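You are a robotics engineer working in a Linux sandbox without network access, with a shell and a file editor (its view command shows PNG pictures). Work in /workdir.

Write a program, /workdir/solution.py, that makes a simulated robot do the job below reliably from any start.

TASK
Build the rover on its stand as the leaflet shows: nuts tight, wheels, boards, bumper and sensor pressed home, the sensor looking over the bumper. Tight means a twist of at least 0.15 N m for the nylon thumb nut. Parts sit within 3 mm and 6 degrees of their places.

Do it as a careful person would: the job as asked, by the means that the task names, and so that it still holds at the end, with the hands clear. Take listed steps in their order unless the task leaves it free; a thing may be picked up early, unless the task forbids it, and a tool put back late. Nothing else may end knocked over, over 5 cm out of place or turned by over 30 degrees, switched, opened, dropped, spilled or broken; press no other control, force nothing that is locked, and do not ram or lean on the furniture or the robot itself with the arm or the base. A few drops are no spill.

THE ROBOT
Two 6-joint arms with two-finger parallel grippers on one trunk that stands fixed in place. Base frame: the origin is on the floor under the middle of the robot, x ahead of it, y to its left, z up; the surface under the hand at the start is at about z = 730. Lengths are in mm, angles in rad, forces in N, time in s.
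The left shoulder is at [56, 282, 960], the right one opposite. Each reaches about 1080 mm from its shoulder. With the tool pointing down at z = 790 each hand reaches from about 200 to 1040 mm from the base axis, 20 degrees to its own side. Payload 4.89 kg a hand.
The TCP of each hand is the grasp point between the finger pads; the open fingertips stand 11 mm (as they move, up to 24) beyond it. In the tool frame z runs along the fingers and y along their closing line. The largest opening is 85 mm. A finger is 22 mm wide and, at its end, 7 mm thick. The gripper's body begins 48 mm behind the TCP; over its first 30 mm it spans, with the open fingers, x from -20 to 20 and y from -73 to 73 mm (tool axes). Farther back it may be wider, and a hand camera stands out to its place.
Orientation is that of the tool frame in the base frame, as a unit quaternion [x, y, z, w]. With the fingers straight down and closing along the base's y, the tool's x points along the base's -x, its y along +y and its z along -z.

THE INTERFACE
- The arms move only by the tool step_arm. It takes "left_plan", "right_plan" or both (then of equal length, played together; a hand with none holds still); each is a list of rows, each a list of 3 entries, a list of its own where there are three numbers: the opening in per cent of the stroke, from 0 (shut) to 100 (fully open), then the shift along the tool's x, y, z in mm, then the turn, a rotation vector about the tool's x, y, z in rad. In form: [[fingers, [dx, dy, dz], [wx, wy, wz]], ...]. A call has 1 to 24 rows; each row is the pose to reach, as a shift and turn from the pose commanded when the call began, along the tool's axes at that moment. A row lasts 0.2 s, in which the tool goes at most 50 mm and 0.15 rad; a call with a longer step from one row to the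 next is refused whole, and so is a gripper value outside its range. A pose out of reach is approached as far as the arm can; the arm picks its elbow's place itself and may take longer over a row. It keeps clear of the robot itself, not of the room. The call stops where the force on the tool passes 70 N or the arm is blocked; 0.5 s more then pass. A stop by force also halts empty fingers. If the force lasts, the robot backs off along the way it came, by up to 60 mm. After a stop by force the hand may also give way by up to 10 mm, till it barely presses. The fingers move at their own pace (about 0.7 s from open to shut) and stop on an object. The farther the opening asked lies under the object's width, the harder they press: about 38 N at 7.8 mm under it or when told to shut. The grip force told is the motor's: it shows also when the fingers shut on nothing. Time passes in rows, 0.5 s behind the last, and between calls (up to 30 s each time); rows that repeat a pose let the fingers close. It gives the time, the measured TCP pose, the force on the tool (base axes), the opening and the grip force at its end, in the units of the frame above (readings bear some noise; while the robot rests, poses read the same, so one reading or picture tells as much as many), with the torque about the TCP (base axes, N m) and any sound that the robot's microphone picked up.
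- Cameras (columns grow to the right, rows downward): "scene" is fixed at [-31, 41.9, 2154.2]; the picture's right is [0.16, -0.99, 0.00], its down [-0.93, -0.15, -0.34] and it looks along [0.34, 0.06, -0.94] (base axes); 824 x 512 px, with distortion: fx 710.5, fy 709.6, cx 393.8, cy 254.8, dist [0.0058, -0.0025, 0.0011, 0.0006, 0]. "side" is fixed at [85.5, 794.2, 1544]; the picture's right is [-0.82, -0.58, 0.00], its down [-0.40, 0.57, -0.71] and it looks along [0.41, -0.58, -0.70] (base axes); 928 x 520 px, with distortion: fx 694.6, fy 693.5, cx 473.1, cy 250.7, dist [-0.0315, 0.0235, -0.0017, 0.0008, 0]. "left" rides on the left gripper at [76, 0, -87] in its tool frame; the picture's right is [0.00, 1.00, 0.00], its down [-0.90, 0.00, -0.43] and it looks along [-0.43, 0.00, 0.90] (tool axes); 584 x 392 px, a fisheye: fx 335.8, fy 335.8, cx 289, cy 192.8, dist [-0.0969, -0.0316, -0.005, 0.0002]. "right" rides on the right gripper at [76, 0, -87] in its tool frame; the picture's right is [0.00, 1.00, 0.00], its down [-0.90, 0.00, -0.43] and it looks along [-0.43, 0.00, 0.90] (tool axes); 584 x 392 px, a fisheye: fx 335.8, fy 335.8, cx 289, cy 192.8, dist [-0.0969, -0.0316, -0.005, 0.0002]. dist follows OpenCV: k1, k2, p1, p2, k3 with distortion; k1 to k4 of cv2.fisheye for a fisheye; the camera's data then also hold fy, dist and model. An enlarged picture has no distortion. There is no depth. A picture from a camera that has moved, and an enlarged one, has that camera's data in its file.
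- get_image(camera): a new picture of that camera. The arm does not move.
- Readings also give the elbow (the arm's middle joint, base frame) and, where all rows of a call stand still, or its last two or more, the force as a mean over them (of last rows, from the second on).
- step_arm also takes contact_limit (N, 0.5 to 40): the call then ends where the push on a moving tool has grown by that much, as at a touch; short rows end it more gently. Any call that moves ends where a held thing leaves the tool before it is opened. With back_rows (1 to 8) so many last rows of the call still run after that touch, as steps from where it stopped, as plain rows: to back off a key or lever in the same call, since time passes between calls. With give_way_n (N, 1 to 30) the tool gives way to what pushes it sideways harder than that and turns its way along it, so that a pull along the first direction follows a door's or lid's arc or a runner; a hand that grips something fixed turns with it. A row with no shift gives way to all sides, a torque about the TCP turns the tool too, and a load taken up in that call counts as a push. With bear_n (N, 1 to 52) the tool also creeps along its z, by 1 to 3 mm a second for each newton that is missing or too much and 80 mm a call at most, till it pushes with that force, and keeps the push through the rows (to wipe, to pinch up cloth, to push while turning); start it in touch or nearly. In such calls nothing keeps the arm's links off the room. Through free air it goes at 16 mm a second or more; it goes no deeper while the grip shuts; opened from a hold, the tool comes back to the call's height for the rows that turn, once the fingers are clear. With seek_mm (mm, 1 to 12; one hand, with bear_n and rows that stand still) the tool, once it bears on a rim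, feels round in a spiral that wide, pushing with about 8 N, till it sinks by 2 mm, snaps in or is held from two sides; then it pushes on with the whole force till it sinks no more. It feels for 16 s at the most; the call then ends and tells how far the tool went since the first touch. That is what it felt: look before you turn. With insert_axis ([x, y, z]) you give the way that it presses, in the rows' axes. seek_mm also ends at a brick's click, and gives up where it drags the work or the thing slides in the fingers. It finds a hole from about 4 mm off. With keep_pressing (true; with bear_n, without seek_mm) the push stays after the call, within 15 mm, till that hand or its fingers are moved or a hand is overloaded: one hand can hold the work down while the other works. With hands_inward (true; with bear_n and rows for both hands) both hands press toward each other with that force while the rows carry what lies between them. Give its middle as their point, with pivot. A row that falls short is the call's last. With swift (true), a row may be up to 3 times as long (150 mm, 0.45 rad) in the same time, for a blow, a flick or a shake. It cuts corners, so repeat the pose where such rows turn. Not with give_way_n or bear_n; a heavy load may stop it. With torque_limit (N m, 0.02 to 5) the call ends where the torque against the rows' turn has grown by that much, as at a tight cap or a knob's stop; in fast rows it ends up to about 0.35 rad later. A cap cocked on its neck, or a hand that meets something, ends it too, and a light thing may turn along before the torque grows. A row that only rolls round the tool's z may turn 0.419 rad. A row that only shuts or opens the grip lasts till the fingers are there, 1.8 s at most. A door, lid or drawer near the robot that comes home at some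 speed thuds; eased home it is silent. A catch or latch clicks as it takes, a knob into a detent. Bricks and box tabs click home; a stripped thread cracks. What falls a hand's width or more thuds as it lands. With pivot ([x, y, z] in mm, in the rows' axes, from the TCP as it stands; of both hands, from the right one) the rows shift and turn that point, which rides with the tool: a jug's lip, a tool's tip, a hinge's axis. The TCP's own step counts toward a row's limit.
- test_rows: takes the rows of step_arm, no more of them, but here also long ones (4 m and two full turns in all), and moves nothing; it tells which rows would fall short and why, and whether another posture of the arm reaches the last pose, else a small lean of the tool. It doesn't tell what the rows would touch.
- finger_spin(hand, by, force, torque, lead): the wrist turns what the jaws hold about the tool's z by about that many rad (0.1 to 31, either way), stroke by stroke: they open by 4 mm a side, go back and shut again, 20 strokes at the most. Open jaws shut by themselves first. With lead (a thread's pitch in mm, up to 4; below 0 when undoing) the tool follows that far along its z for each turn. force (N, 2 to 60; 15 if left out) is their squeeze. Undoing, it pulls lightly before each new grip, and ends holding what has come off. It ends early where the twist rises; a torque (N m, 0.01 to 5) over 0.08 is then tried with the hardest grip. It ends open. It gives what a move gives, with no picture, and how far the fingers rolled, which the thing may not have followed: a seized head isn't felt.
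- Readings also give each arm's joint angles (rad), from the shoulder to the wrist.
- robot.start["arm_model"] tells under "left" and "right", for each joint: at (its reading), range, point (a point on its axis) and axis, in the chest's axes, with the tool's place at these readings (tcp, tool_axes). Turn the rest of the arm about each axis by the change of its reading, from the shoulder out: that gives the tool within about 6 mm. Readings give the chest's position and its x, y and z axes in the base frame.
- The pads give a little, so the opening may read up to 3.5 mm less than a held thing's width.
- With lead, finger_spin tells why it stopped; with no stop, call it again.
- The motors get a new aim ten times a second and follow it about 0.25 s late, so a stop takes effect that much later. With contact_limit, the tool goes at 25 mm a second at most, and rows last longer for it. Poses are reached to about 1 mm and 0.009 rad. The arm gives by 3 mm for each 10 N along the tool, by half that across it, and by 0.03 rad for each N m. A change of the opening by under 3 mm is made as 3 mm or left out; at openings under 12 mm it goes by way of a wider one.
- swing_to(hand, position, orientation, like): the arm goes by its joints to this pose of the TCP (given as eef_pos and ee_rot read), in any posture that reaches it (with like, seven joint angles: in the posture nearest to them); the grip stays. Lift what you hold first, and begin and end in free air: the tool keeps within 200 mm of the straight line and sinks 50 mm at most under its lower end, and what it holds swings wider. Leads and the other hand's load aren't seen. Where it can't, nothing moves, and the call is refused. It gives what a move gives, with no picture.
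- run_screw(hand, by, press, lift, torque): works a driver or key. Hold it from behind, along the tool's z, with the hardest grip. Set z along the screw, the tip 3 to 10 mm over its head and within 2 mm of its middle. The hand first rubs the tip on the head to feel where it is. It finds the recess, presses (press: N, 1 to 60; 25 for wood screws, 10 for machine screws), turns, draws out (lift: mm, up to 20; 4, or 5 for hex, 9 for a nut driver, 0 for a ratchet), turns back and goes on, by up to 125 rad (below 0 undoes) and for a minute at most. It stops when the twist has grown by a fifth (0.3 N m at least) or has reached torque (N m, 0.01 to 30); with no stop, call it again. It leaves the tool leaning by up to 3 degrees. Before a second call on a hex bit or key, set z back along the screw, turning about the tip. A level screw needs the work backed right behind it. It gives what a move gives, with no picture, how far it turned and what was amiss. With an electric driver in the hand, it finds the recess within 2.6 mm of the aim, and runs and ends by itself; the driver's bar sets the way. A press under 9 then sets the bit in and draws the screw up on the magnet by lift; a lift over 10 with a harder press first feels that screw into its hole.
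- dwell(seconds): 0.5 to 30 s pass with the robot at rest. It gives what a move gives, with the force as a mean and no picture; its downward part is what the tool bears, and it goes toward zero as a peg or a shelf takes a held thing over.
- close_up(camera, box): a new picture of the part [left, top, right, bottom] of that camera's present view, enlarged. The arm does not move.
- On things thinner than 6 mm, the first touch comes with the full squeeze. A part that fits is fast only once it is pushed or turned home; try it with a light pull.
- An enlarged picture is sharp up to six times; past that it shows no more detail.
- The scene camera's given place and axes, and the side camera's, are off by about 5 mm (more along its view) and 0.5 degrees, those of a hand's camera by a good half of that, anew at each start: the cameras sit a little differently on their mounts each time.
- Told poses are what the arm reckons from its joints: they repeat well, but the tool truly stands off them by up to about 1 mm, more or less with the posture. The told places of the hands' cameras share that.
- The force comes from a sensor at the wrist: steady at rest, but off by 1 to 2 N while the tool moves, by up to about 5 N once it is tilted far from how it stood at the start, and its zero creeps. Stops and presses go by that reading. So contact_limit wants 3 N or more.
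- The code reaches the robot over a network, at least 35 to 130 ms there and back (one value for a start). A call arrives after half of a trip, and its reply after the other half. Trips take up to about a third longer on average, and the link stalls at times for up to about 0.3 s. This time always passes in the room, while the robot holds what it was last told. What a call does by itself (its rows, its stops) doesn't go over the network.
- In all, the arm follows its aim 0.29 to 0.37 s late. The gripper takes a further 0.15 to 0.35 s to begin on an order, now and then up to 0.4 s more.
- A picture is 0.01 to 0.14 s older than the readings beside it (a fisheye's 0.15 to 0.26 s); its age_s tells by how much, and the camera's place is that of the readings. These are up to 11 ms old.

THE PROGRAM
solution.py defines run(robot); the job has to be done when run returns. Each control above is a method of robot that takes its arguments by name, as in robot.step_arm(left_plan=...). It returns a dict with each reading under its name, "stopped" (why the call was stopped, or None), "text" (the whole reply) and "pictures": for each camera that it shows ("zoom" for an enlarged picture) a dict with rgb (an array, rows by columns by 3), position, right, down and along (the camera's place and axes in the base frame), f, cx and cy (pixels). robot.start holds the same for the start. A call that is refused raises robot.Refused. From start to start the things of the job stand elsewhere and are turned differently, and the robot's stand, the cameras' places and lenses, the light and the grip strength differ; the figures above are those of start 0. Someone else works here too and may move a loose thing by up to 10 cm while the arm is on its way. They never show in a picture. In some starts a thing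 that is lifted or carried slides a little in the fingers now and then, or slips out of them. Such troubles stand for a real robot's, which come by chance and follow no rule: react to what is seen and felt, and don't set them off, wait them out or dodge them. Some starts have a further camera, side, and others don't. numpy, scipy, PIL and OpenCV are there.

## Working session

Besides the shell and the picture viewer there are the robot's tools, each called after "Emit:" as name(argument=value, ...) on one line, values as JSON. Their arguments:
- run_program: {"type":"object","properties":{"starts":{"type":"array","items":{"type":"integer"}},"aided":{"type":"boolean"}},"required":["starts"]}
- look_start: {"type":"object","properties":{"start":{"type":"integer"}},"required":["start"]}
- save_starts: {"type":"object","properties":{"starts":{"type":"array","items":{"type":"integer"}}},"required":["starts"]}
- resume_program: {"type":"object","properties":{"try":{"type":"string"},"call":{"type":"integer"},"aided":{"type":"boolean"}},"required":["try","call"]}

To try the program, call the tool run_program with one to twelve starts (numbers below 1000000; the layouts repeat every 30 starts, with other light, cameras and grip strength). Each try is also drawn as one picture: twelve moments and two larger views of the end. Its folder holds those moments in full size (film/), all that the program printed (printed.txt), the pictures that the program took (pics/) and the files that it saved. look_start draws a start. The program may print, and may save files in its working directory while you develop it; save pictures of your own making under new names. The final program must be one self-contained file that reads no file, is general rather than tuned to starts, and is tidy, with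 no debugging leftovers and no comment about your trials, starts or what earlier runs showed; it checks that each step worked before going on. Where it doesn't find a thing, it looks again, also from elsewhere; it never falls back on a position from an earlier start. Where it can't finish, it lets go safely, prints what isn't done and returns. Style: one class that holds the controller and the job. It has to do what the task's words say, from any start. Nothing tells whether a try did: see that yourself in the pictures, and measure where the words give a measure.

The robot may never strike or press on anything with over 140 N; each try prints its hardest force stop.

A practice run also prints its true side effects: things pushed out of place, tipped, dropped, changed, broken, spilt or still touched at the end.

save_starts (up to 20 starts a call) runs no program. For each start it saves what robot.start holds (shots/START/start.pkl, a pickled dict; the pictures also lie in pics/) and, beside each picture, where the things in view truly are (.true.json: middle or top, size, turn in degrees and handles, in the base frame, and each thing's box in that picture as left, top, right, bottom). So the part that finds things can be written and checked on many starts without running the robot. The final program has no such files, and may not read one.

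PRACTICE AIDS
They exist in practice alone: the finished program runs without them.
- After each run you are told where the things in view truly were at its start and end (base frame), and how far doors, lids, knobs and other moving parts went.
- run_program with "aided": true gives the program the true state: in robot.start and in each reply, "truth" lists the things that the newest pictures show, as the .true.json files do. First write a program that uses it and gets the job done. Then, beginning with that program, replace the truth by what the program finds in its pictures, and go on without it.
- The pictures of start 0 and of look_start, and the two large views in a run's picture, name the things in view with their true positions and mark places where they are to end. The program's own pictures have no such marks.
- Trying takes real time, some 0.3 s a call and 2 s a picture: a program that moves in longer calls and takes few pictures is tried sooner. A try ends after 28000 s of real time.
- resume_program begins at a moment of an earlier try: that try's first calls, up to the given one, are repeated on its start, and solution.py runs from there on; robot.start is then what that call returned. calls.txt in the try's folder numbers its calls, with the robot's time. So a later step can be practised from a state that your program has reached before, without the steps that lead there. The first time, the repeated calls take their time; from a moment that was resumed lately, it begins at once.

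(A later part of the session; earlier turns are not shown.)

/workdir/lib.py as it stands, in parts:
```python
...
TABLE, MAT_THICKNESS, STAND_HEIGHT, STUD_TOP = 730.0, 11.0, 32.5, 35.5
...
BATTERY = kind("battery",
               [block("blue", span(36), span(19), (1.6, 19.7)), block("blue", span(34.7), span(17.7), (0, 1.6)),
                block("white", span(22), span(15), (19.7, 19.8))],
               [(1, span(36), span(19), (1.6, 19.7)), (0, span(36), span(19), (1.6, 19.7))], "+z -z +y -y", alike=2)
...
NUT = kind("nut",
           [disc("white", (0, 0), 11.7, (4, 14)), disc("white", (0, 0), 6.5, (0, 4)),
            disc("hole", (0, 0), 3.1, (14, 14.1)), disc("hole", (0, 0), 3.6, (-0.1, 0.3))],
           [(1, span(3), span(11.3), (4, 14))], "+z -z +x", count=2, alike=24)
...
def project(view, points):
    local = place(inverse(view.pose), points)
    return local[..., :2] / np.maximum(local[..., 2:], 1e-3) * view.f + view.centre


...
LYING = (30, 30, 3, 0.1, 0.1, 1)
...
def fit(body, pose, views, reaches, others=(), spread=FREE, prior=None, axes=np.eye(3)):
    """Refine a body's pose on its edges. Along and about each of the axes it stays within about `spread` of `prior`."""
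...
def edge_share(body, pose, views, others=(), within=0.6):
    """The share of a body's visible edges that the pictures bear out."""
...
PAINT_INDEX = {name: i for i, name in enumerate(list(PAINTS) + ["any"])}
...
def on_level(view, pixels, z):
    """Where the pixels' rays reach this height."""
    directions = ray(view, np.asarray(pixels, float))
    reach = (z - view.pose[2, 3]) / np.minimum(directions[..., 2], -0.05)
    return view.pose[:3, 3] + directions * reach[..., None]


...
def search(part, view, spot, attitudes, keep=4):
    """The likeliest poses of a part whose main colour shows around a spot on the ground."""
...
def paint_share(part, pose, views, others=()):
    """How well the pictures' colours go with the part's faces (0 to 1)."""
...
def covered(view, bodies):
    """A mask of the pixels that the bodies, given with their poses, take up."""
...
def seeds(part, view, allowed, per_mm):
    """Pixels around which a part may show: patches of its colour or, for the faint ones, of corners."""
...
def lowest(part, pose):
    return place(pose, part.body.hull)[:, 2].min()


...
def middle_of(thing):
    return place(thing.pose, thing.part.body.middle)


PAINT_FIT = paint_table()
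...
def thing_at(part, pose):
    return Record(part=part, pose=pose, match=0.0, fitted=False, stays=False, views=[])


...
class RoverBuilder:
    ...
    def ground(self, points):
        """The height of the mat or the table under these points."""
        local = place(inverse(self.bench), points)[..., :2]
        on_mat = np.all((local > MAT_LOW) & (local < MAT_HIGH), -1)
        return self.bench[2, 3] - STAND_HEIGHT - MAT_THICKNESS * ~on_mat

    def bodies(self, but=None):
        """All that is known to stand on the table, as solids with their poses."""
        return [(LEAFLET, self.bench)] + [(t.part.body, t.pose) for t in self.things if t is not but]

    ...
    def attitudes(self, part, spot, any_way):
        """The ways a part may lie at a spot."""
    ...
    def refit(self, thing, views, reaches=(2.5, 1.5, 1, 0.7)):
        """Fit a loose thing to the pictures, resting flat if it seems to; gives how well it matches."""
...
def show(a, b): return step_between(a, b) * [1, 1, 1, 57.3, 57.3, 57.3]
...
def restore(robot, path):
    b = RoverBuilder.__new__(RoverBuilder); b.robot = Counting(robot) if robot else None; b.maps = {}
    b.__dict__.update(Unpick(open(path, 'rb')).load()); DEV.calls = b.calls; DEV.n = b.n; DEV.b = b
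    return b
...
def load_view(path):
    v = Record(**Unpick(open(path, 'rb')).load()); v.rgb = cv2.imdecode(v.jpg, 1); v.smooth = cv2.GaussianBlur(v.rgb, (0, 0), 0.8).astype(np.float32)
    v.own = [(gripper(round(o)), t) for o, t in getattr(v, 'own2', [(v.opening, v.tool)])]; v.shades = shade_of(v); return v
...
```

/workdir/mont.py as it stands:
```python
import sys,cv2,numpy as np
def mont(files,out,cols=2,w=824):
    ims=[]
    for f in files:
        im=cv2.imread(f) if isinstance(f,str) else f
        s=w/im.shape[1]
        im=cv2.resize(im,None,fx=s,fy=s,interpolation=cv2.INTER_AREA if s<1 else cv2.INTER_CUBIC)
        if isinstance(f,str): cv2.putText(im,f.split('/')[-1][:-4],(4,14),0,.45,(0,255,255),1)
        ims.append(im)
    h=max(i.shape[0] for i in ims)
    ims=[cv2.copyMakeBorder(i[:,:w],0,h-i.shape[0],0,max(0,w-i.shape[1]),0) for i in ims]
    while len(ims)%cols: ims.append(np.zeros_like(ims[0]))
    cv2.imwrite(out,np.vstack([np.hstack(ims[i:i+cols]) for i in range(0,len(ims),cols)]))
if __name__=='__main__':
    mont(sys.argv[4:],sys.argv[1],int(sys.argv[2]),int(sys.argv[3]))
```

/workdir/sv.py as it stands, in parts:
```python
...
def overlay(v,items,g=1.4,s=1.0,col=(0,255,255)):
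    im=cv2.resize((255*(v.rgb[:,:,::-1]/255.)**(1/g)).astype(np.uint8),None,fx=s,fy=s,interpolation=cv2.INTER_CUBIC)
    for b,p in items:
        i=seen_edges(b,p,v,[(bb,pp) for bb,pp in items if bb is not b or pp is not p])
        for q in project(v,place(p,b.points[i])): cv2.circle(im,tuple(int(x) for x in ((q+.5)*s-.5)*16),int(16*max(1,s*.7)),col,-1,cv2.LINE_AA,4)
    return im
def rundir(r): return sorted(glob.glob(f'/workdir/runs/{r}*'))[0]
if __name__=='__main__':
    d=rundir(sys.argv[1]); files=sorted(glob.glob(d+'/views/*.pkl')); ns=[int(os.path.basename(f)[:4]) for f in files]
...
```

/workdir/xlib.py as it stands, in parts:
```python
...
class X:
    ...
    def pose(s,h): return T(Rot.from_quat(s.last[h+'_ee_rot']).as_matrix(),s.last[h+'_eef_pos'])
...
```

View /workdir/v/a.png

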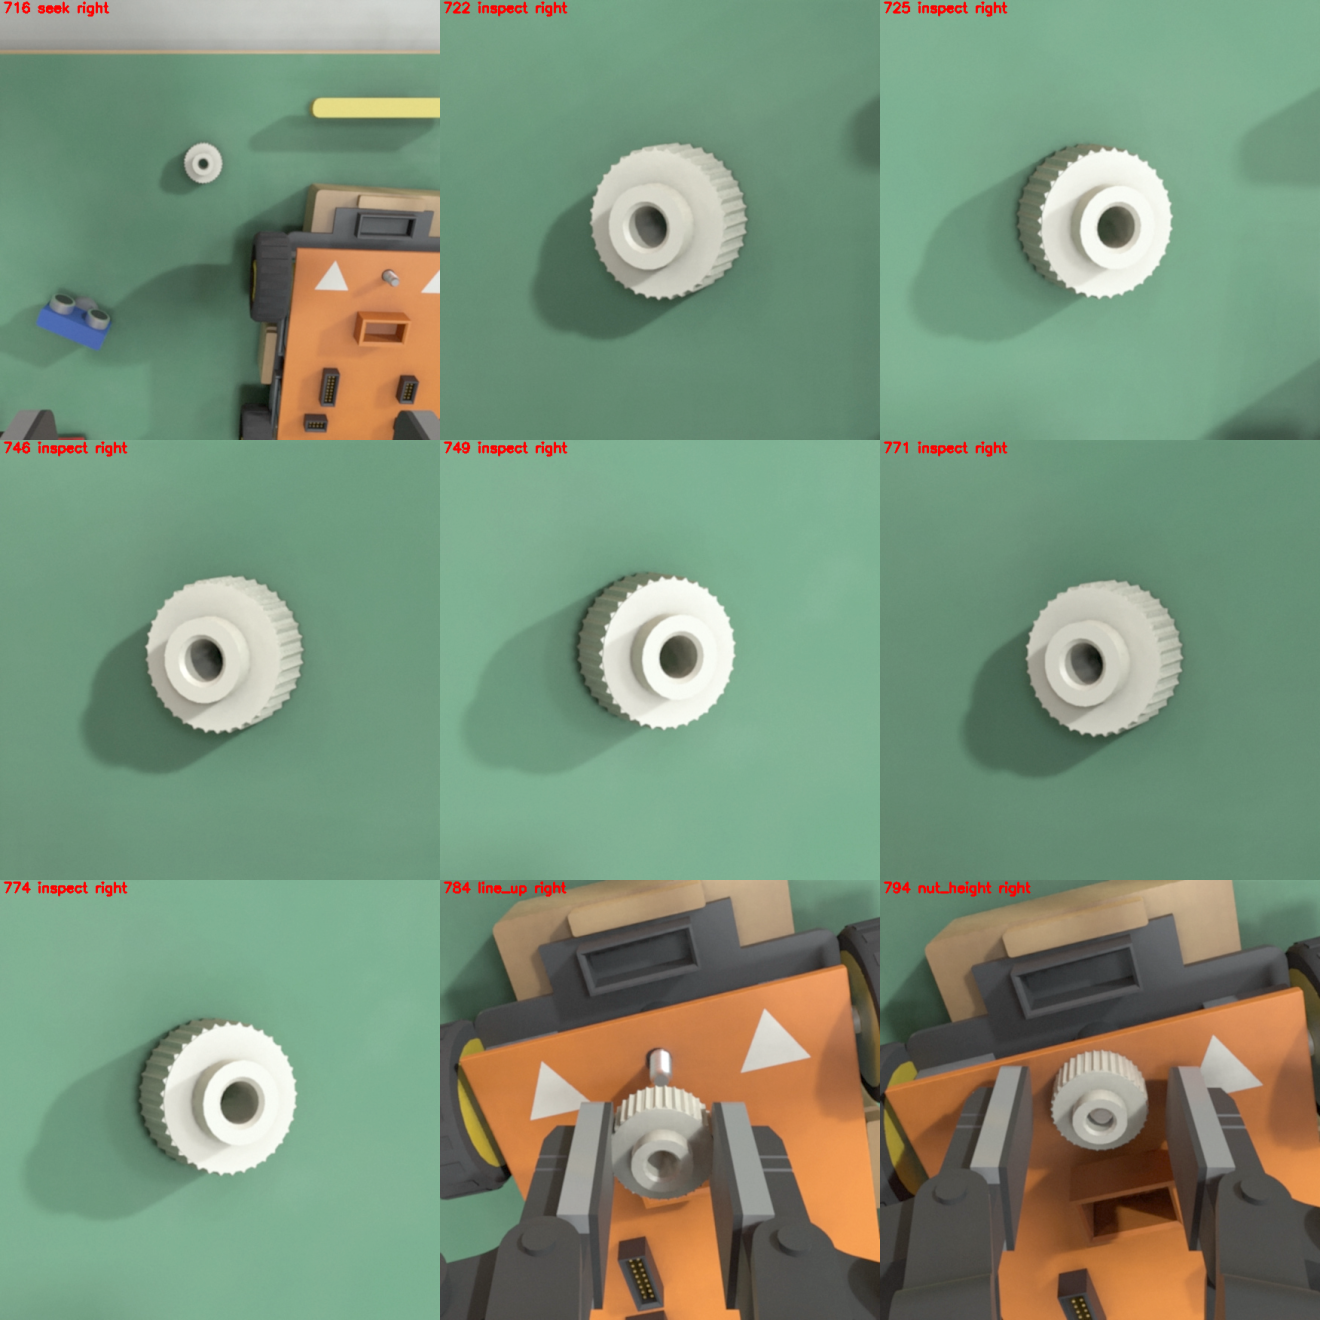

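```bash
cd /workdir; grep -B6 -A12 "slipped" runs/018_start18/trace.txt | cut -c1-200; grep -c . runs/018_start18/calls.txt; sed -n '707,711p' runs/018_start16/calls.txt | cut -c1-200; ls -la --time-style=full-iso runs/018_start19/ck | awk '{print $7,$9}' | cut -c1-8,19- | head -20; grep CHECKP runs/018_start19/trace.txt | head -17 | tr '\n' ' '
```

```text
[176 378] CHECKPOINT move
[185 402] reconsider motor [0.67 0.39 0.07 0.66 0.26 0.26 0.22 0.2  0.21] [-0.4  -0.06  2.5  -0.04  0.97 -0.35] tilt 12.00
[185 402] PLAN motor left cost 3.67 w 64.00 rooms 4.00 2.00 spot [596.15  71.99 785.1 ] z [-0.86 -0.11 -0.49] [-0.   -0.5  -0.87] tip [ 0.    4.43 12.06]
[188 408] hover motor 0.66 0.87 [-0.13 -0.12  0.28 -0.2   0.11 -0.09]
[190 414] gripped 64.00 64.00 44.00 [3.0, 0.4, 0.0]
[192 420] STOP stopped in row 17 (left hand): the held thing left the tool; the commanded pose is now the measured one [43.4  13.52]
[193 422] TROUBLE the motor slipped out of the fingers
[193 422] CHECKPOINT move
[196 426] CHECKPOINT move
[202 444] PLAN motor left cost 3.56 w 64.00 rooms 4.00 4.00 shift [501.84 356.18 752.37] z [-0.47  0.16 -0.87] [-0.75  0.43 -0.5 ] tip [ 0.   -0.26  9.05]
[206 458] hover motor 0.77 0.95 [ 0.23 -1.09 -0.    0.    0.    0.08]
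[208 464] gripped 64.00 64.00 44.50 [1.7, 1.0, 0.4]
[213 475] load 0.91 0 2 [ 1.06  1.12  0.27 -0.01  0.04  0.03]
[218 484] CHECKPOINT move
[221 491] PLAN motor left cost 0.54 w 19.00 rooms 4.00 4.00 spot [596.15  71.99 785.1 ] z [-0.  0. -1.] [ 0.  0. -1.] tip [5.5 4.  9.5]
[224 498] hover motor 0.83 0.97 [ 0.69 -0.58 -1.07 -0.02 -0.11  0.39]
[226 503] gripped 18.90 19.00 44.60 [0.4, -0.3, 0.6]
[230 510] load 0.90 0 2 [-0.94  0.98 -0.02 -0.04  0.03 -0.12]
[230 510] rover 0.79 [ 0.1  -0.09  0.05 -0.   -0.   -0.01]
--
[329 702] CHECKPOINT move
[338 716] reconsider servo [0.63 0.27 0.5  0.63 0.5  0.63] [-0.16  0.03  0.    0.   -0.    0.2 ] tilt 0.00
[338 716] PLAN servo left cost 0.13 w 23.00 rooms 4.00 4.00 shift [636.02 367.96 741.37] z [ 0.  0. -1.] [-0. -0. -1.] tip [ 0. -0.  2.]
[341 726] hover servo 0.62 0.79 [ 0.17 -0.21 -0.    0.   -0.    0.46]
[343 731] gripped 22.70 23.00 45.00 [0.6, -0.1, 0.5]
[346 738] STOP stopped in row 11 (left hand): the held thing left the tool; the commanded pose is now the measured one [19.07 11.6 ]
[347 740] TROUBLE the servo slipped out of the fingers
[347 740] CHECKPOINT move
[350 744] CHECKPOINT move
[357 763] gone receiver 0.21
[357 763] PLAN wheel right cost 1.62 w 54.80 rooms 4.00 4.00 spot [575.41 -23.56 784.76] z [-0.34  0.37 -0.87] [ 0.12  0.87 -0.48] tip [1.8  0.   6.59]
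[360 772] hover wheel 0.59 0.82 [ 1.69 -1.55 -0.   -0.   -0.   -0.  ]
[362 778] gripped 55.90 54.80 44.70 [1.6, 0.7, 0.0]
[369 798] holding [ 0.04 -0.02  1.08 -0.12  0.13 -0.09] [-7.7, 4.4, 34.1]
[371 799] load 0.84 0 2 [ 0.19 -0.18  0.05  0.01  0.22 -0.01]
[371 799] rover 0.71 [ 0.3  -0.9   0.37  0.    0.01 -0.05]
[371 799] host 0.94 [ 0.05 -0.24  0.01  0.05 -0.01  0.03]
[371 799] off [ 0.75 28.55 -0.34 -0.03  0.07 -0.33]
[374 803] load 0.83 0 2 [-0.26 -0.51  0.01  0.09  0.07 -0.05]
733
707 1592.2 s step_arm
708 1593.7 s step_arm
709 1595.5 s step_arm
710 1597.6 s dwell
711 1598.7 s dwell
 
11:46:10 .
11:47:27 ..
11:29:46 0086.pkl
11:31:00 0136.pkl
11:31:58 0166.pkl
11:32:53 0191.pkl
11:33:57 0223.pkl
11:34:52 0250.pkl
11:35:34 0274.pkl
11:36:05 0292.pkl
11:36:38 0310.pkl
11:38:39 0345.pkl
11:40:05 0373.pkl
11:41:35 0405.pkl
11:42:58 0437.pkl
11:43:43 0462.pkl
11:45:49 0510.pkl
11:45:53 0514.pkl
11:45:56 0517.pkl
[86 166] CHECKPOINT survey [136 237] CHECKPOINT move [166 297] CHECKPOINT move [191 344] CHECKPOINT move [223 403] CHECKPOINT move [250 460] CHECKPOINT move [274 505] CHECKPOINT move [292 540] CHECKPOINT move [310 574] CHECKPOINT move [345 644] CHECKPOINT move [373 707] CHECKPOINT move [405 779] CHECKPOINT move [437 849] CHECKPOINT move [462 896] CHECKPOINT move [510 989] CHECKPOINT move [514 994] CHECKPOINT move [517 998] CHECKPOINT move 
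```

```bash
cd /workdir; awk -F'[][ ]' '$2>=1090' runs/018_start16/trace.txt | grep -v "rover\|host" | cut -c1-170; grep -h "stock\|gone\|wheel isn\|wheel has" runs/018_*/trace.txt | cut -c1-250
```

```text
[1092 3498] PLAN controller right cost 0.34 w 32.00 rooms 4.00 4.00 spot [741.24 -21.37 799.88] z [ 0. -0. -1.] [ 0.  0. -1.] tip [0.  0.  2.9]
[1095 3504] hover controller 0.78 0.88 [ 1.01  0.33 -0.    0.    0.    0.13]
[1097 3509] gripped 32.00 32.00 28.70 [1.4, -0.5, -1.0]
[1102 3516] load 0.86 1 2 [ 0.18  0.39  1.86  0.02  0.81 -0.09]
[1102 3516] off [  0.35  -0.15 -26.67  -0.73  -0.17  -0.26]
[1105 3519] load 0.89 0 2 [-0.2   0.08 -0.05 -0.01 -0.03 -0.01]
[1105 3519] off [ -0.02   0.89 -13.71  -0.29  -0.07   0.23]
[1107 3523] in 7.31 [-0.32 -0.01 -7.31  0.19  0.09  0.23] [-0.7 -0.3  0.2]
[1108 3526] sought 7 1.11 [-0.12 -0.11 -1.11  0.28  0.33  0.07] [-2.8 -1.3 10.9]
[1109 3528] pressed 18 snap 0.70 [-4.3 -2.2 17.8]
[1112 3533] CHECKPOINT move
[1121 3547] reconsider receiver [0.66 0.12 0.37 0.67 0.67 0.66 0.15 0.66] [ 0.66 -0.12 -0.48 -0.21 -1.19 -0.21] tilt 40.27
[1121 3547] PLAN receiver right cost 2.13 w 40.00 rooms 4.00 4.00 shift [ 620.   -216.    741.57] z [-0.17  0.06 -0.98] [ 0.    0.5  -0.87] tip [0.   1.38 6.66]
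[1124 3554] hover receiver 0.67 0.90 [ 0.    0.19  0.03  0.31 -0.01 -0.01]
[1126 3560] gripped 40.00 40.00 29.20 [1.6, 0.2, -1.5]
[1132 3569] load 0.94 0 2 [ 0.34 -0.23 -0.01 -0.   -0.02  0.08]
[1137 3579] CHECKPOINT move
[1140 3584] PLAN receiver right cost 0.60 w 24.00 rooms 4.00 4.00 spot [784.43 -52.33 799.92] z [ 0.26  0.   -0.97] [ 0.26  0.   -0.97] tip [1.32 0.   4.13]
[1143 3589] hover receiver 0.82 0.96 [-0.46 -0.07  0.42 -0.03  0.17 -0.28]
[1145 3594] gripped 24.00 24.00 29.30 [1.4, 0.0, -0.9]
[1150 3601] load 0.89 0 2 [-0.2   0.06  0.05 -0.04  0.03  0.42]
[1150 3601] off [ -0.71   0.26 -28.44  -0.07  -0.17   0.55]
[1153 3604] load 0.88 0 2 [-0.12 -0.38  0.03 -0.03  0.01  0.21]
[1153 3604] off [ -0.65   0.3  -13.43  -0.09  -0.17   0.34]
[1155 3608] in 9.83 [ 0.85  0.   -9.83 -0.26  0.28 -0.14] [ 0.  -1.7  0.4]
[1156 3610] sought 7 3.93 [ 0.55  0.1  -3.93 -0.15  0.3  -0.13] [-1.8 -2.   9.8]
[1157 3627] sought 12 3.93 [ 0.75  0.6  -3.93 -0.16  0.52 -0.01] [2.  1.7 7.9]
[1160 3630] load 0.88 3 4 [ 0.61  0.17  2.81  0.07 -0.28 -0.06]
[1160 3630] off [  1.04   0.22 -13.45   0.15   0.11  -0.4 ]
[1163 3633] load 0.94 0 2 [-0.1   0.23  0.01  0.01  0.   -0.01]
[1163 3633] off [  0.24  -0.07 -12.7    0.21   0.    -0.25]
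[1165 3637] in 6.90 [ 0.74 -0.17 -6.9   0.21  0.   -0.25] [-1.  -0.2  0.7]
[1166 3640] sought 7 1.50 [ 0.14 -0.47 -1.5   0.08  0.23 -0.15] [-1.8 -0.9  7.7]
[1167 3642] pressed 18 snap 1.20 [-3.4 -2.7 16.9]
[1170 3647] CHECKPOINT move
[1179 3660] reconsider motor driver [0.67 0.31 0.55 0.67 0.55 0.67 0.54] [0.2  0.62 0.69 3.68 0.8  1.6 ] tilt 0.00
[1179 3660] PLAN motor driver right cost 0.51 w 30.00 rooms 4.00 4.00 spot [782.87   7.27 799.2 ] z [-0.01  0.26 -0.97] [ 0.26 -0.   -0.97] tip [1.32 0.   4.13]
[1182 3668] hover motor driver 0.71 0.93 [-0.02 -0.31 -0.    0.    0.   -0.05]
[1184 3673] gripped 30.00 30.00 28.80 [1.6, -0.1, -1.0]
[1190 3682] load 0.86 0 2 [ 0.02  0.55 -0.01  0.07 -0.   -0.51]
[1190 3682] off [ -0.61   0.2  -28.19   0.44  -0.18  -0.95]
[1193 3686] load 0.92 0 2 [ 0.08 -0.19  0.02  0.07  0.   -0.51]
[1193 3686] off [  0.46   0.56 -12.96  -0.05   0.17  -0.52]
[1195 3690] in 7.36 [ 0.06 -0.64 -7.36 -0.02  0.17  0.06] [-0.7 -0.7  0.8]
[1196 3692] sought 7 7.36 [-0.04 -0.74 -7.36 -0.    0.17 -0.05] [-1.5 -1.2  7.4]
[1197 3694] STOP stopped in row 8 (right hand): it sank and bears again, or is held from two sides; the commanded pose is now t [5.74 0.63]
[1197 3694] sought 12 1.66 [ 0.46 -1.14 -1.66 -0.37  0.64  0.13] [-0.4 -1.   1.9]
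[1198 3697] pressed 18 snap 1.40 [-3.7 -3.  17.8]
[1201 3702] CHECKPOINT move
[1211 3720] reconsider servo [0.63 0.26 0.52 0.63 0.52 0.63 0.52] [ 0.41 -0.11  0.11 -0.17 -0.18 -0.04] tilt 0.00
[1211 3720] PLAN servo left cost 0.30 w 12.00 rooms 4.00 4.00 spot [697.39 -20.82 799.17] z [ 0. -0. -1.] [ 0.  0. -1.] tip [-0.   0.  15.5]
[1214 3726] hover servo 0.68 0.86 [-0.03 -0.02 -0.   -0.   -0.    0.05]
[1216 3732] gripped 12.00 12.00 28.40 [1.2, 1.2, 3.6]
[1221 3739] load 0.76 0 2 [ 0.64 -0.03  0.11  0.   -0.04 -0.01]
[1221 3739] off [  0.15  -0.4  -33.4    0.31  -0.01  -0.22]
[1224 3743] load 0.79 0 2 [-0.16 -0.42  0.04  0.01 -0.02  0.02]
[1224 3743] off [ -0.16  -0.07 -18.11  -0.23  -0.09   0.27]
[1226 3747] in 14.31 [  0.04  -0.47 -14.31   0.25  -0.09  -0.22] [0.5 0.6 0.3]
[1227 3749] sought 7 6.31 [-0.46 -0.57 -6.31  0.25 -0.09 -0.22] [-0.8  0.6 -0.3]
[1228 3756] STOP stopped in row 8 (left hand): it sank and bears again, or is held from two sides; the commanded pose is now th [4.22 1.88]
[1228 3756] sought 12 2.41 [ 1.04 -1.17 -2.41  0.75  1.69 -0.54] [ 0.2  0.3 -0.4]
[1229 3759] pressed 8  0.20 [-0.8  0.8  6.9]
[1234 3764] check servo [0.97 0.92 0.92] [ 0.09  0.01  0.   -0.    0.01 -0.  ]
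[1234 3764] CHECKPOINT move
[1238 3776] PLAN sensor right cost 0.03 w 20.50 rooms 4.00 4.00 spot [697.45 -21.36 827.36] z [ 0.  0. -1.] [ 0.  0. -1.] tip [ 0.25 -0.   12.  ]
[1241 3782] hover sensor 0.74 0.91 [ 0.39  0.15 -0.   -0.    0.   -0.11]
[1243 3787] gripped 21.20 20.50 28.80 [1.6, 0.0, -0.6]
[1247 3793] load 0.95 0 2 [ 0.29 -0.55  0.    0.05  0.03 -0.37]
[1247 3793] off [ -0.04   0.1  -26.15   0.09   0.25  -0.51]
[1250 3796] load 0.96 0 2 [-0.2  -0.1  -0.02  0.06  0.03 -0.19]
[1250 3796] off [  0.05   0.05 -12.1    0.11   0.31  -0.13]
[1252 3802] in 1.80 [-0.25 -0.35 -1.8   0.11 -0.18 -0.13] [0.  0.8 0.7]
[1253 3804] pressed 18 snap 1.40 [-2.8 -0.8 18. ]
[1256 3809] CHECKPOINT move
[1266 3829] reconsider bumper [0.77 0.3  0.77 0.77 0.77] [ 0.44  0.43 -3.43  1.71 -1.69 -0.24] tilt 0.00
[1266 3829] PLAN bumper left cost 3.25 w 10.20 rooms 4.00 2.00 spot [640.24 -20.99 782.63] z [-0.  0. -1.] [ 0.  0. -1.] tip [  0.  -22.   18.8]
[1269 3838] hover bumper 0.80 0.92 [-0.03 -0.02  0.    0.   -0.   -0.03]
[1271 3843] gripped 10.00 10.20 28.60 [0.7, 1.4, 3.2]
[1277 3850] load 0.92 0 2 [ 0.5   0.34 -0.07 -0.01 -0.02  0.38]
[1277 3850] off [  0.31   2.37 -29.37  -0.16   0.07   0.02]
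[1280 3854] load 0.93 0 2 [ 0.11  0.18 -0.11 -0.01 -0.03  0.15]
[1280 3854] off [  0.11   0.49 -14.11  -0.14   0.06  -0.18]
[1282 3858] in 9.31 [ 0.21 -0.11 -9.31  0.02  0.06 -0.18] [ 0.1 -0.1  0.2]
[1283 3860] sought 7 5.91 [-0.39  0.09 -5.91  0.18 -0.26 -0.18] [-1.9  1.   6.2]
[1284 3862] pressed 3  -0.70 [-0.6  0.3  2.9]
[1289 3868] check bumper [0.83 0.99 0.98] [-0.08 -0.54  2.96  1.3   2.04  0.67]
[1295 3878] poke [-0.76 -0.27 -2.57  0.09  0.14  0.02]
[1296 3881] pressed 28 snap 1.50 [-7.4  3.8 27.6]
[1298 3884] STOP None [5.1  0.32]
[1299 3885] CHECKPOINT move
[1307 3900] last wheel 0.62 [ 0.53  0.38  0.25  0.   -0.    0.09]
[1307 3900] last wheel 0.58 [ 0.87  0.26  0.24 -0.01  0.   -0.07]
[1307 3900] last wheel 0.59 [ 0.3   0.1   0.27 -0.02  0.   -0.08]
[1307 3900] last wheel 0.58 [ 0.56 -0.21  0.3  -0.01 -0.   -0.  ]
[1307 3900] last deck 0.85 [ 0.03 -0.   -0.   -0.02  0.03 -0.  ]
[1307 3900] last nut 0.84 [ 0.41  0.41 -0.03 -0.02  0.02  0.  ]
[1307 3900] last nut 0.89 [ 0.17  0.04  0.06 -0.   -0.    0.  ]
[1307 3900] last controller 0.77 [ 0.08 -0.05  0.08  0.01 -0.03 -0.01]
[1307 3900] last receiver 0.78 [-0.    0.04  0.11 -0.01 -0.01  0.08]
[1307 3900] last motor driver 0.73 [ 0.02  0.09  0.09  0.01  0.   -0.06]
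[1307 3900] last servo 0.82 [ 0.11  0.01  0.   -0.    0.   -0.  ]
[1307 3900] last sensor 0.81 [ 0.26  0.24  0.13 -0.01  0.02 -0.02]
[1307 3900] last bumper 0.76 [ 0.25 -0.15  0.02  0.04  0.08  0.43]
[87 170] stock [('bumper', 1)] [('cha', 0.0), ('rec', 0.45)]
[341 699] TROUBLE the wheel isn't where it was
[347 709] gone wheel 0.00
[347 709] TROUBLE the wheel has been moved
[86 160] stock [('battery', 1), ('bumper', 1)] [('cha', 0.0), ('sen', 0.59)]
[77 155] stock [] [('cha', 0.0)]
[357 763] gone receiver 0.21
[86 166] stock [('battery', 1), ('bumper', 1)] [('cha', 0.0), ('ser', 0.53)]
[349 658] gone receiver 0.13
```

```bash
cd /workdir; python3 - <<'E'
exec(open('lib.py').read())
import glob
for s in (16,17,19):
    print(s,[(int(f[-8:-4])) for f in sorted(glob.glob(f'runs/018_start{s}/views/*.pkl'))[:34] if load_view(f).why=='sweep'])
E
grep -h "CHECKPOINT survey" runs/018*/trace.txt
```

```text
16 [33, 34, 37, 38, 65, 66, 69, 70, 73, 74, 77, 78, 82, 83, 86, 87]
17 [32, 33, 36, 37, 64, 65, 68, 69, 72, 73, 76, 77, 81, 82, 85, 86, 89, 90, 93, 94, 98]
19 [32, 33, 36, 37, 64, 65, 68, 69, 72, 73, 76, 77, 81, 82, 85, 86, 89, 90, 93, 94, 98]
[87 170] CHECKPOINT survey
[86 160] CHECKPOINT survey
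[77 155] CHECKPOINT survey
[86 166] CHECKPOINT survey
```

```bash
cd /workdir; python3 sv.py 018_start17 64-86c 4 400; cp v/a.png v/b.png; python3 sv.py 018_start19 64-86c 4 400
```

```text
(no output)
```

View /workdir/v/b.png

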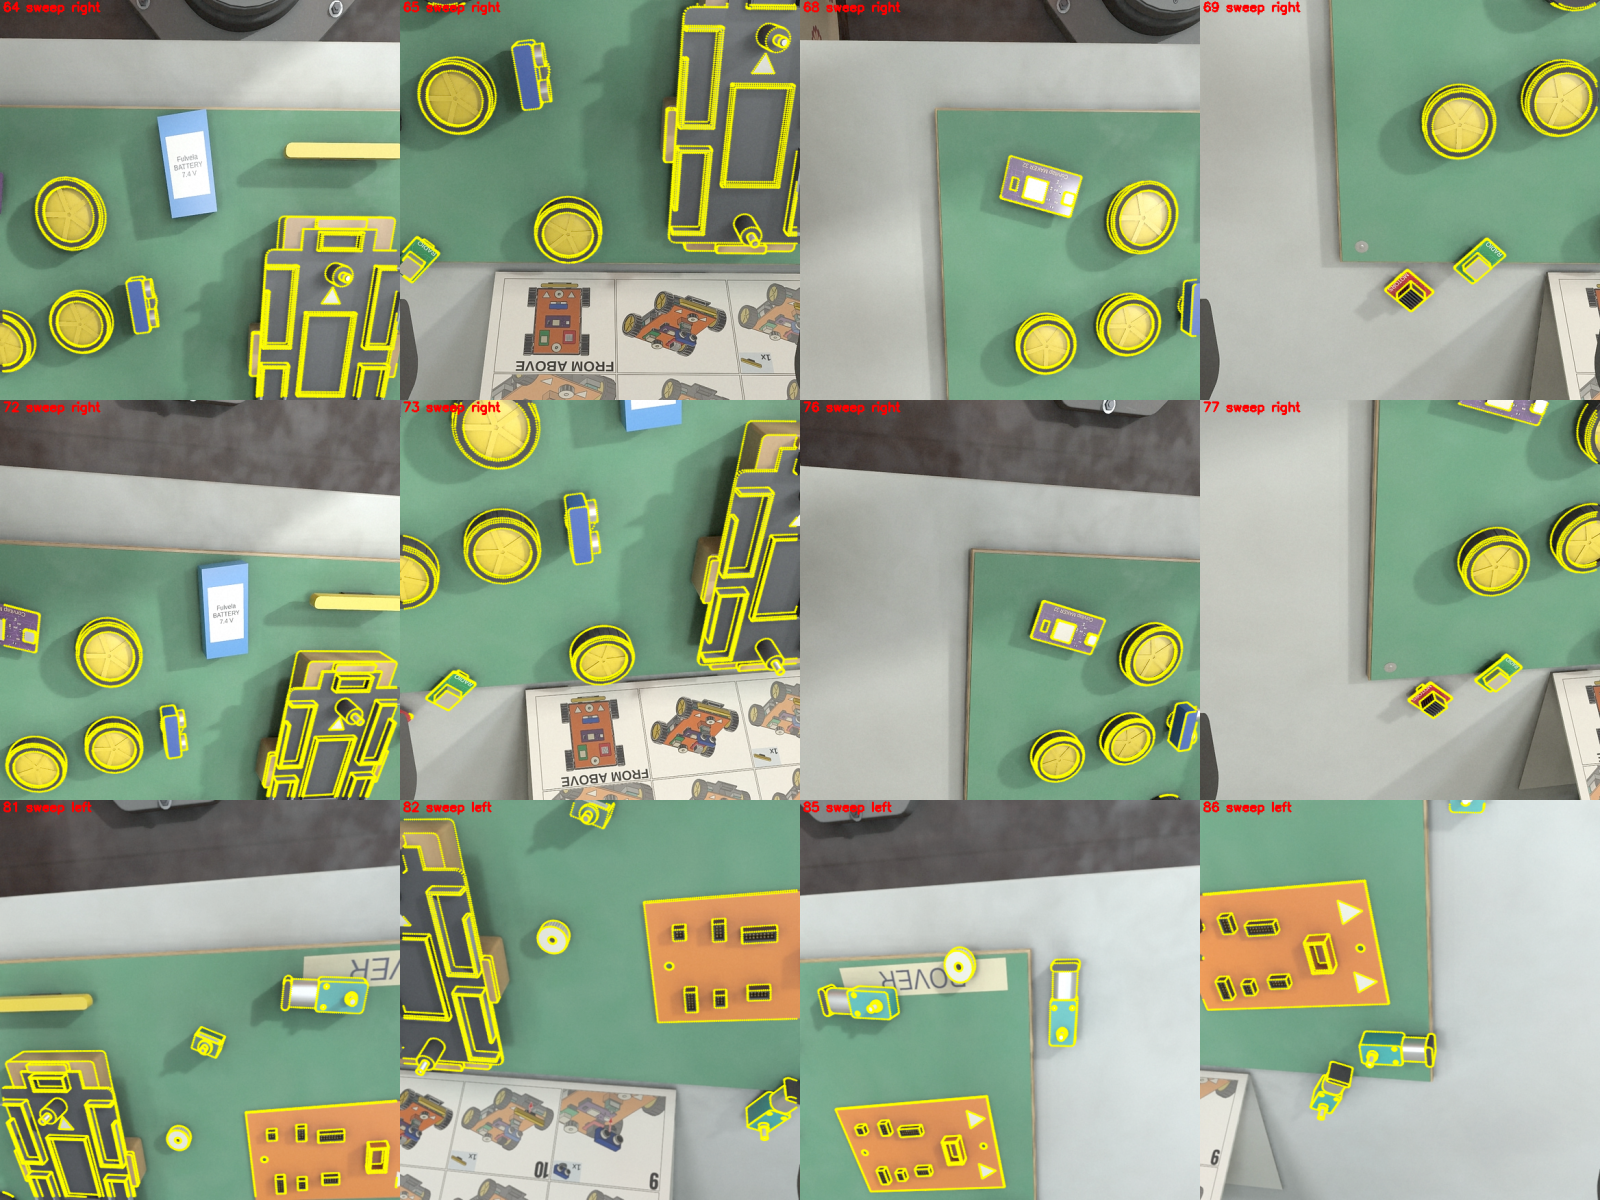

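```bash
cd /workdir; cat > t6.py <<'E'
exec(open('/workdir/sv.py').read().split("if __name__")[0])
def dbg(run,ck,n,part,any_way=False):
    d=rundir(run); b=restore(None,f'{d}/ck/{ck:04d}.pkl'); v=load_view(f'{d}/views/{n:04d}.pkl')
    b.things=[t for t in b.things if t.part is not part]
    rows, columns = np.indices(v.shades.shape); mat = b.bench[2, 3] - STAND_HEIGHT
    allowed=~covered(v,b.bodies()+v.own); out=[]
    for pixel in seeds(part, v, allowed, v.f / (v.pose[2, 3] - mat)):
        spot = on_level(v, pixel, b.ground(on_level(v, pixel, mat + 10)))
        tries=[thing_at(part,p) for p in search(part,v,spot,b.attitudes(part,spot,any_way))]
        print(pixel,spot,v.smooth[int(pixel[1]),int(pixel[0])]*v.gain)
        for t in tries:
            p0=t.pose; b.refit(t,[v]); print('   ',round(t.match,2),round(edge_share(part.body,t.pose,[v]),2),round(paint_share(part,t.pose,[v]),2),t.pose[:3,3],t.pose[2,:3],show(p0,t.pose)); out.append(overlay(v,[(part.body,t.pose)]))
    out.append(cv2.cvtColor((255*PAINT_FIT[v.shades,PAINT_INDEX[part.body.prisms[0][0]]]).astype(np.uint8),cv2.COLOR_GRAY2BGR))
    return v,out
if __name__=='__main__':
    ims=[]
    for run,n in (('018_start17',64),('018_start17',72),('018_start19',64),('018_start19',72)):
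        v,o=dbg(run,86,n,BATTERY); ims+=[o[0],o[-1]]
    mont(ims,'v/a.png',4,400)
E
python3 t6.py
```

```text
[267.79 194.87] [413.85 -94.19 741.67] [112.64 152.89 208.22]
    0.33 0.67 0.44 [424.4  -92.15 741.67] [0. 0. 1.] [ 3.48  0.28  0.   -0.    0.    0.78]
    0.2 0.55 0.33 [424.44 -92.16 761.47] [ 0. -0. -1.] [ 2.89  0.81  0.   -0.    0.    0.77]
[278.34 281.9 ] [457.43 -88.18 741.67] [223.52 225.78 234.02]
    0.34 0.67 0.45 [452.25 -88.1  741.67] [-0. -0.  1.] [ 0.41 -1.7   0.   -0.    0.    0.77]
    0.2 0.53 0.34 [451.25 -88.26 761.47] [ 0.  0. -1.] [ 0.7   0.72  0.   -0.   -0.    0.76]
[327.52 271.35] [420.13 -89.39 741.67] [185.68 207.11 227.57]
    0.32 0.64 0.45 [424.25 -92.7  741.67] [-0.  0.  1.] [-2.71 -0.   -0.    0.    0.    1.1 ]
    0.13 0.39 0.34 [428.89 -86.96 748.41] [ 0.02 -0.04 -1.  ] [  2.24   3.95 -13.07   2.53  -0.89   0.71]
[276.21 167.86] [448.07 -39.93 742.17] [104.63 143.2  188.12]
    0.27 0.58 0.41 [460.76 -38.4  742.17] [-0.  0.  1.] [ 6.44 -0.51  0.    0.    0.    1.03]
[276.72 263.39] [494.7  -40.67 742.17] [184.32 187.2  190.53]
    0.35 0.66 0.47 [489.08 -37.91 742.17] [0. 0. 1.] [-0.26  0.97  0.   -0.    0.    0.97]
[339.42 243.62] [454.97 -35.11 742.17] [142.46 175.2  199.37]
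    0.3 0.57 0.47 [460.48 -39.   742.17] [0. 0. 1.] [-2.22 -0.17  0.    0.   -0.    1.06]
[332.71 314.44] [493.33 -35.48 742.17] [204.44 203.2  204.2 ]
    0.26 0.56 0.42 [488.49 -38.51 742.17] [-0.  0.  1.] [ 4.78 -0.78  0.    0.    0.    0.91]
```

View /workdir/v/a.png

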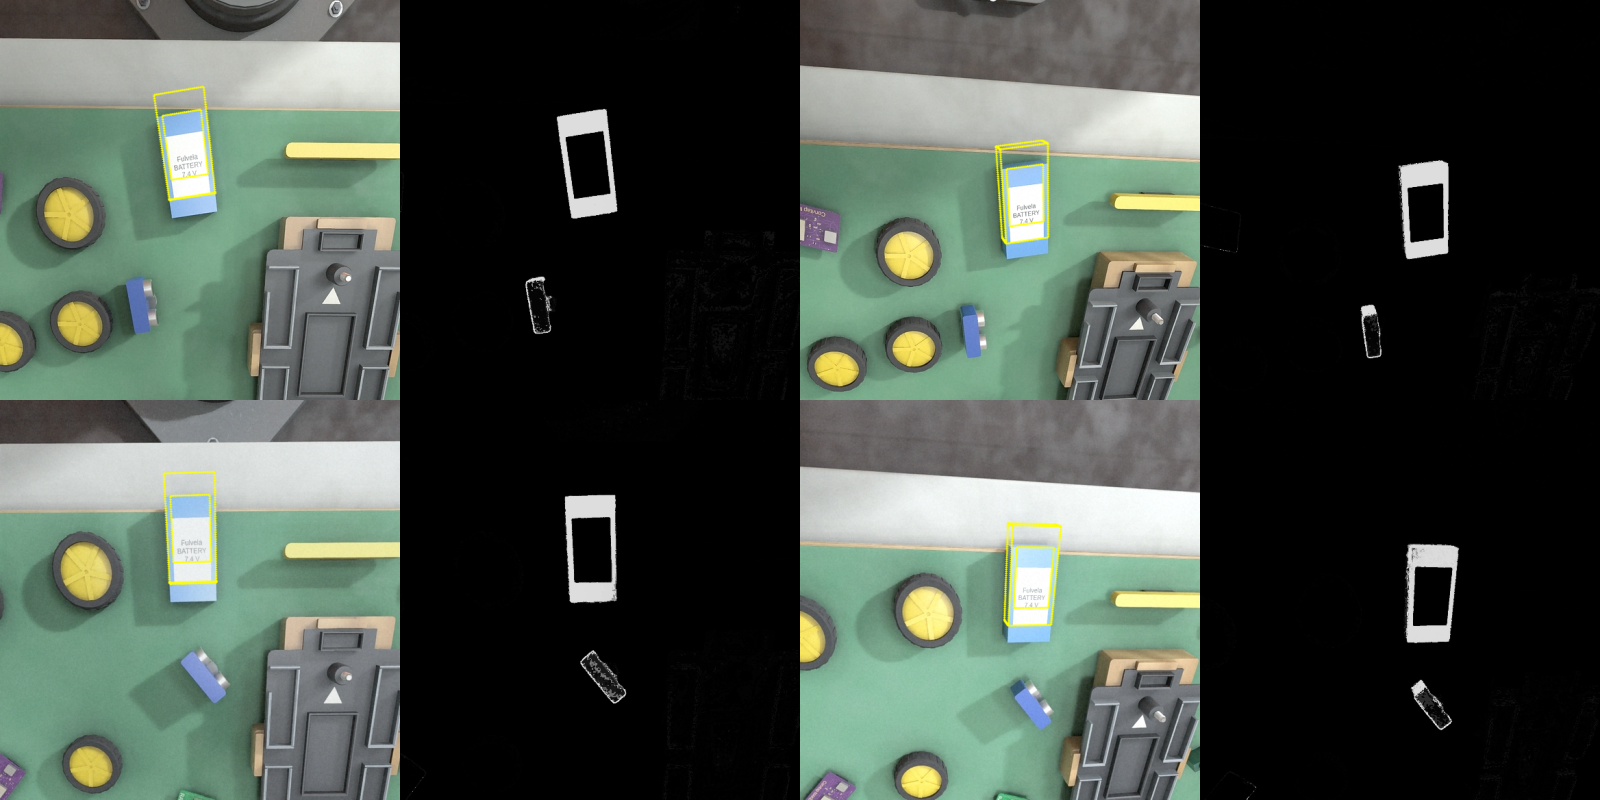

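```bash
cd /workdir; cat > t7.py <<'E'
exec(open('/workdir/sv.py').read().split("if __name__")[0])
d=rundir('018_start16'); b=restore(None,f'{d}/ck/0713.pkl')
ims=[]
for ns in ((722,725),(698,701)):
    vs=[load_view(f'{d}/views/{n:04d}.pkl') for n in ns]
    w=load_view(f'{d}/views/{729 if ns[0]==722 else 704:04d}.pkl')
    t=[t for t in w.things if t.part is NUT and not t.fitted][0]
    t.pose=fit(NUT.body,t.pose,vs,(1,.7,.5),(),LYING); print(t.pose[:3,3],t.pose[2,:3],lowest(NUT,t.pose),b.ground(middle_of(t)))
    for v in vs:
        im=overlay(v,[(NUT.body,t.pose)],g=0.8,s=3); c=(project(v,middle_of(t))*3).astype(int); ims.append(im[c[1]-380:c[1]+380,c[0]-380:c[0]+380])
        print(edge_share(NUT.body,t.pose,[v]),paint_share(NUT,t.pose,[v]))
mont(ims,'v/a.png',2,700)
E
python3 t7.py
```

```text
[ 607.5  -127.78  754.2 ] [ 0.01  0.   -1.  ] 740.0719017289596 741.5741744709843
0.7851518424954627 0.81553996
0.8310555191351175 0.7593748
[ 618.68 -216.11  740.32] [0. 0. 1.] 740.1988496896396 741.5741744709843
0.8068252781484665 0.8369457
0.9132920394495645 0.78923
```

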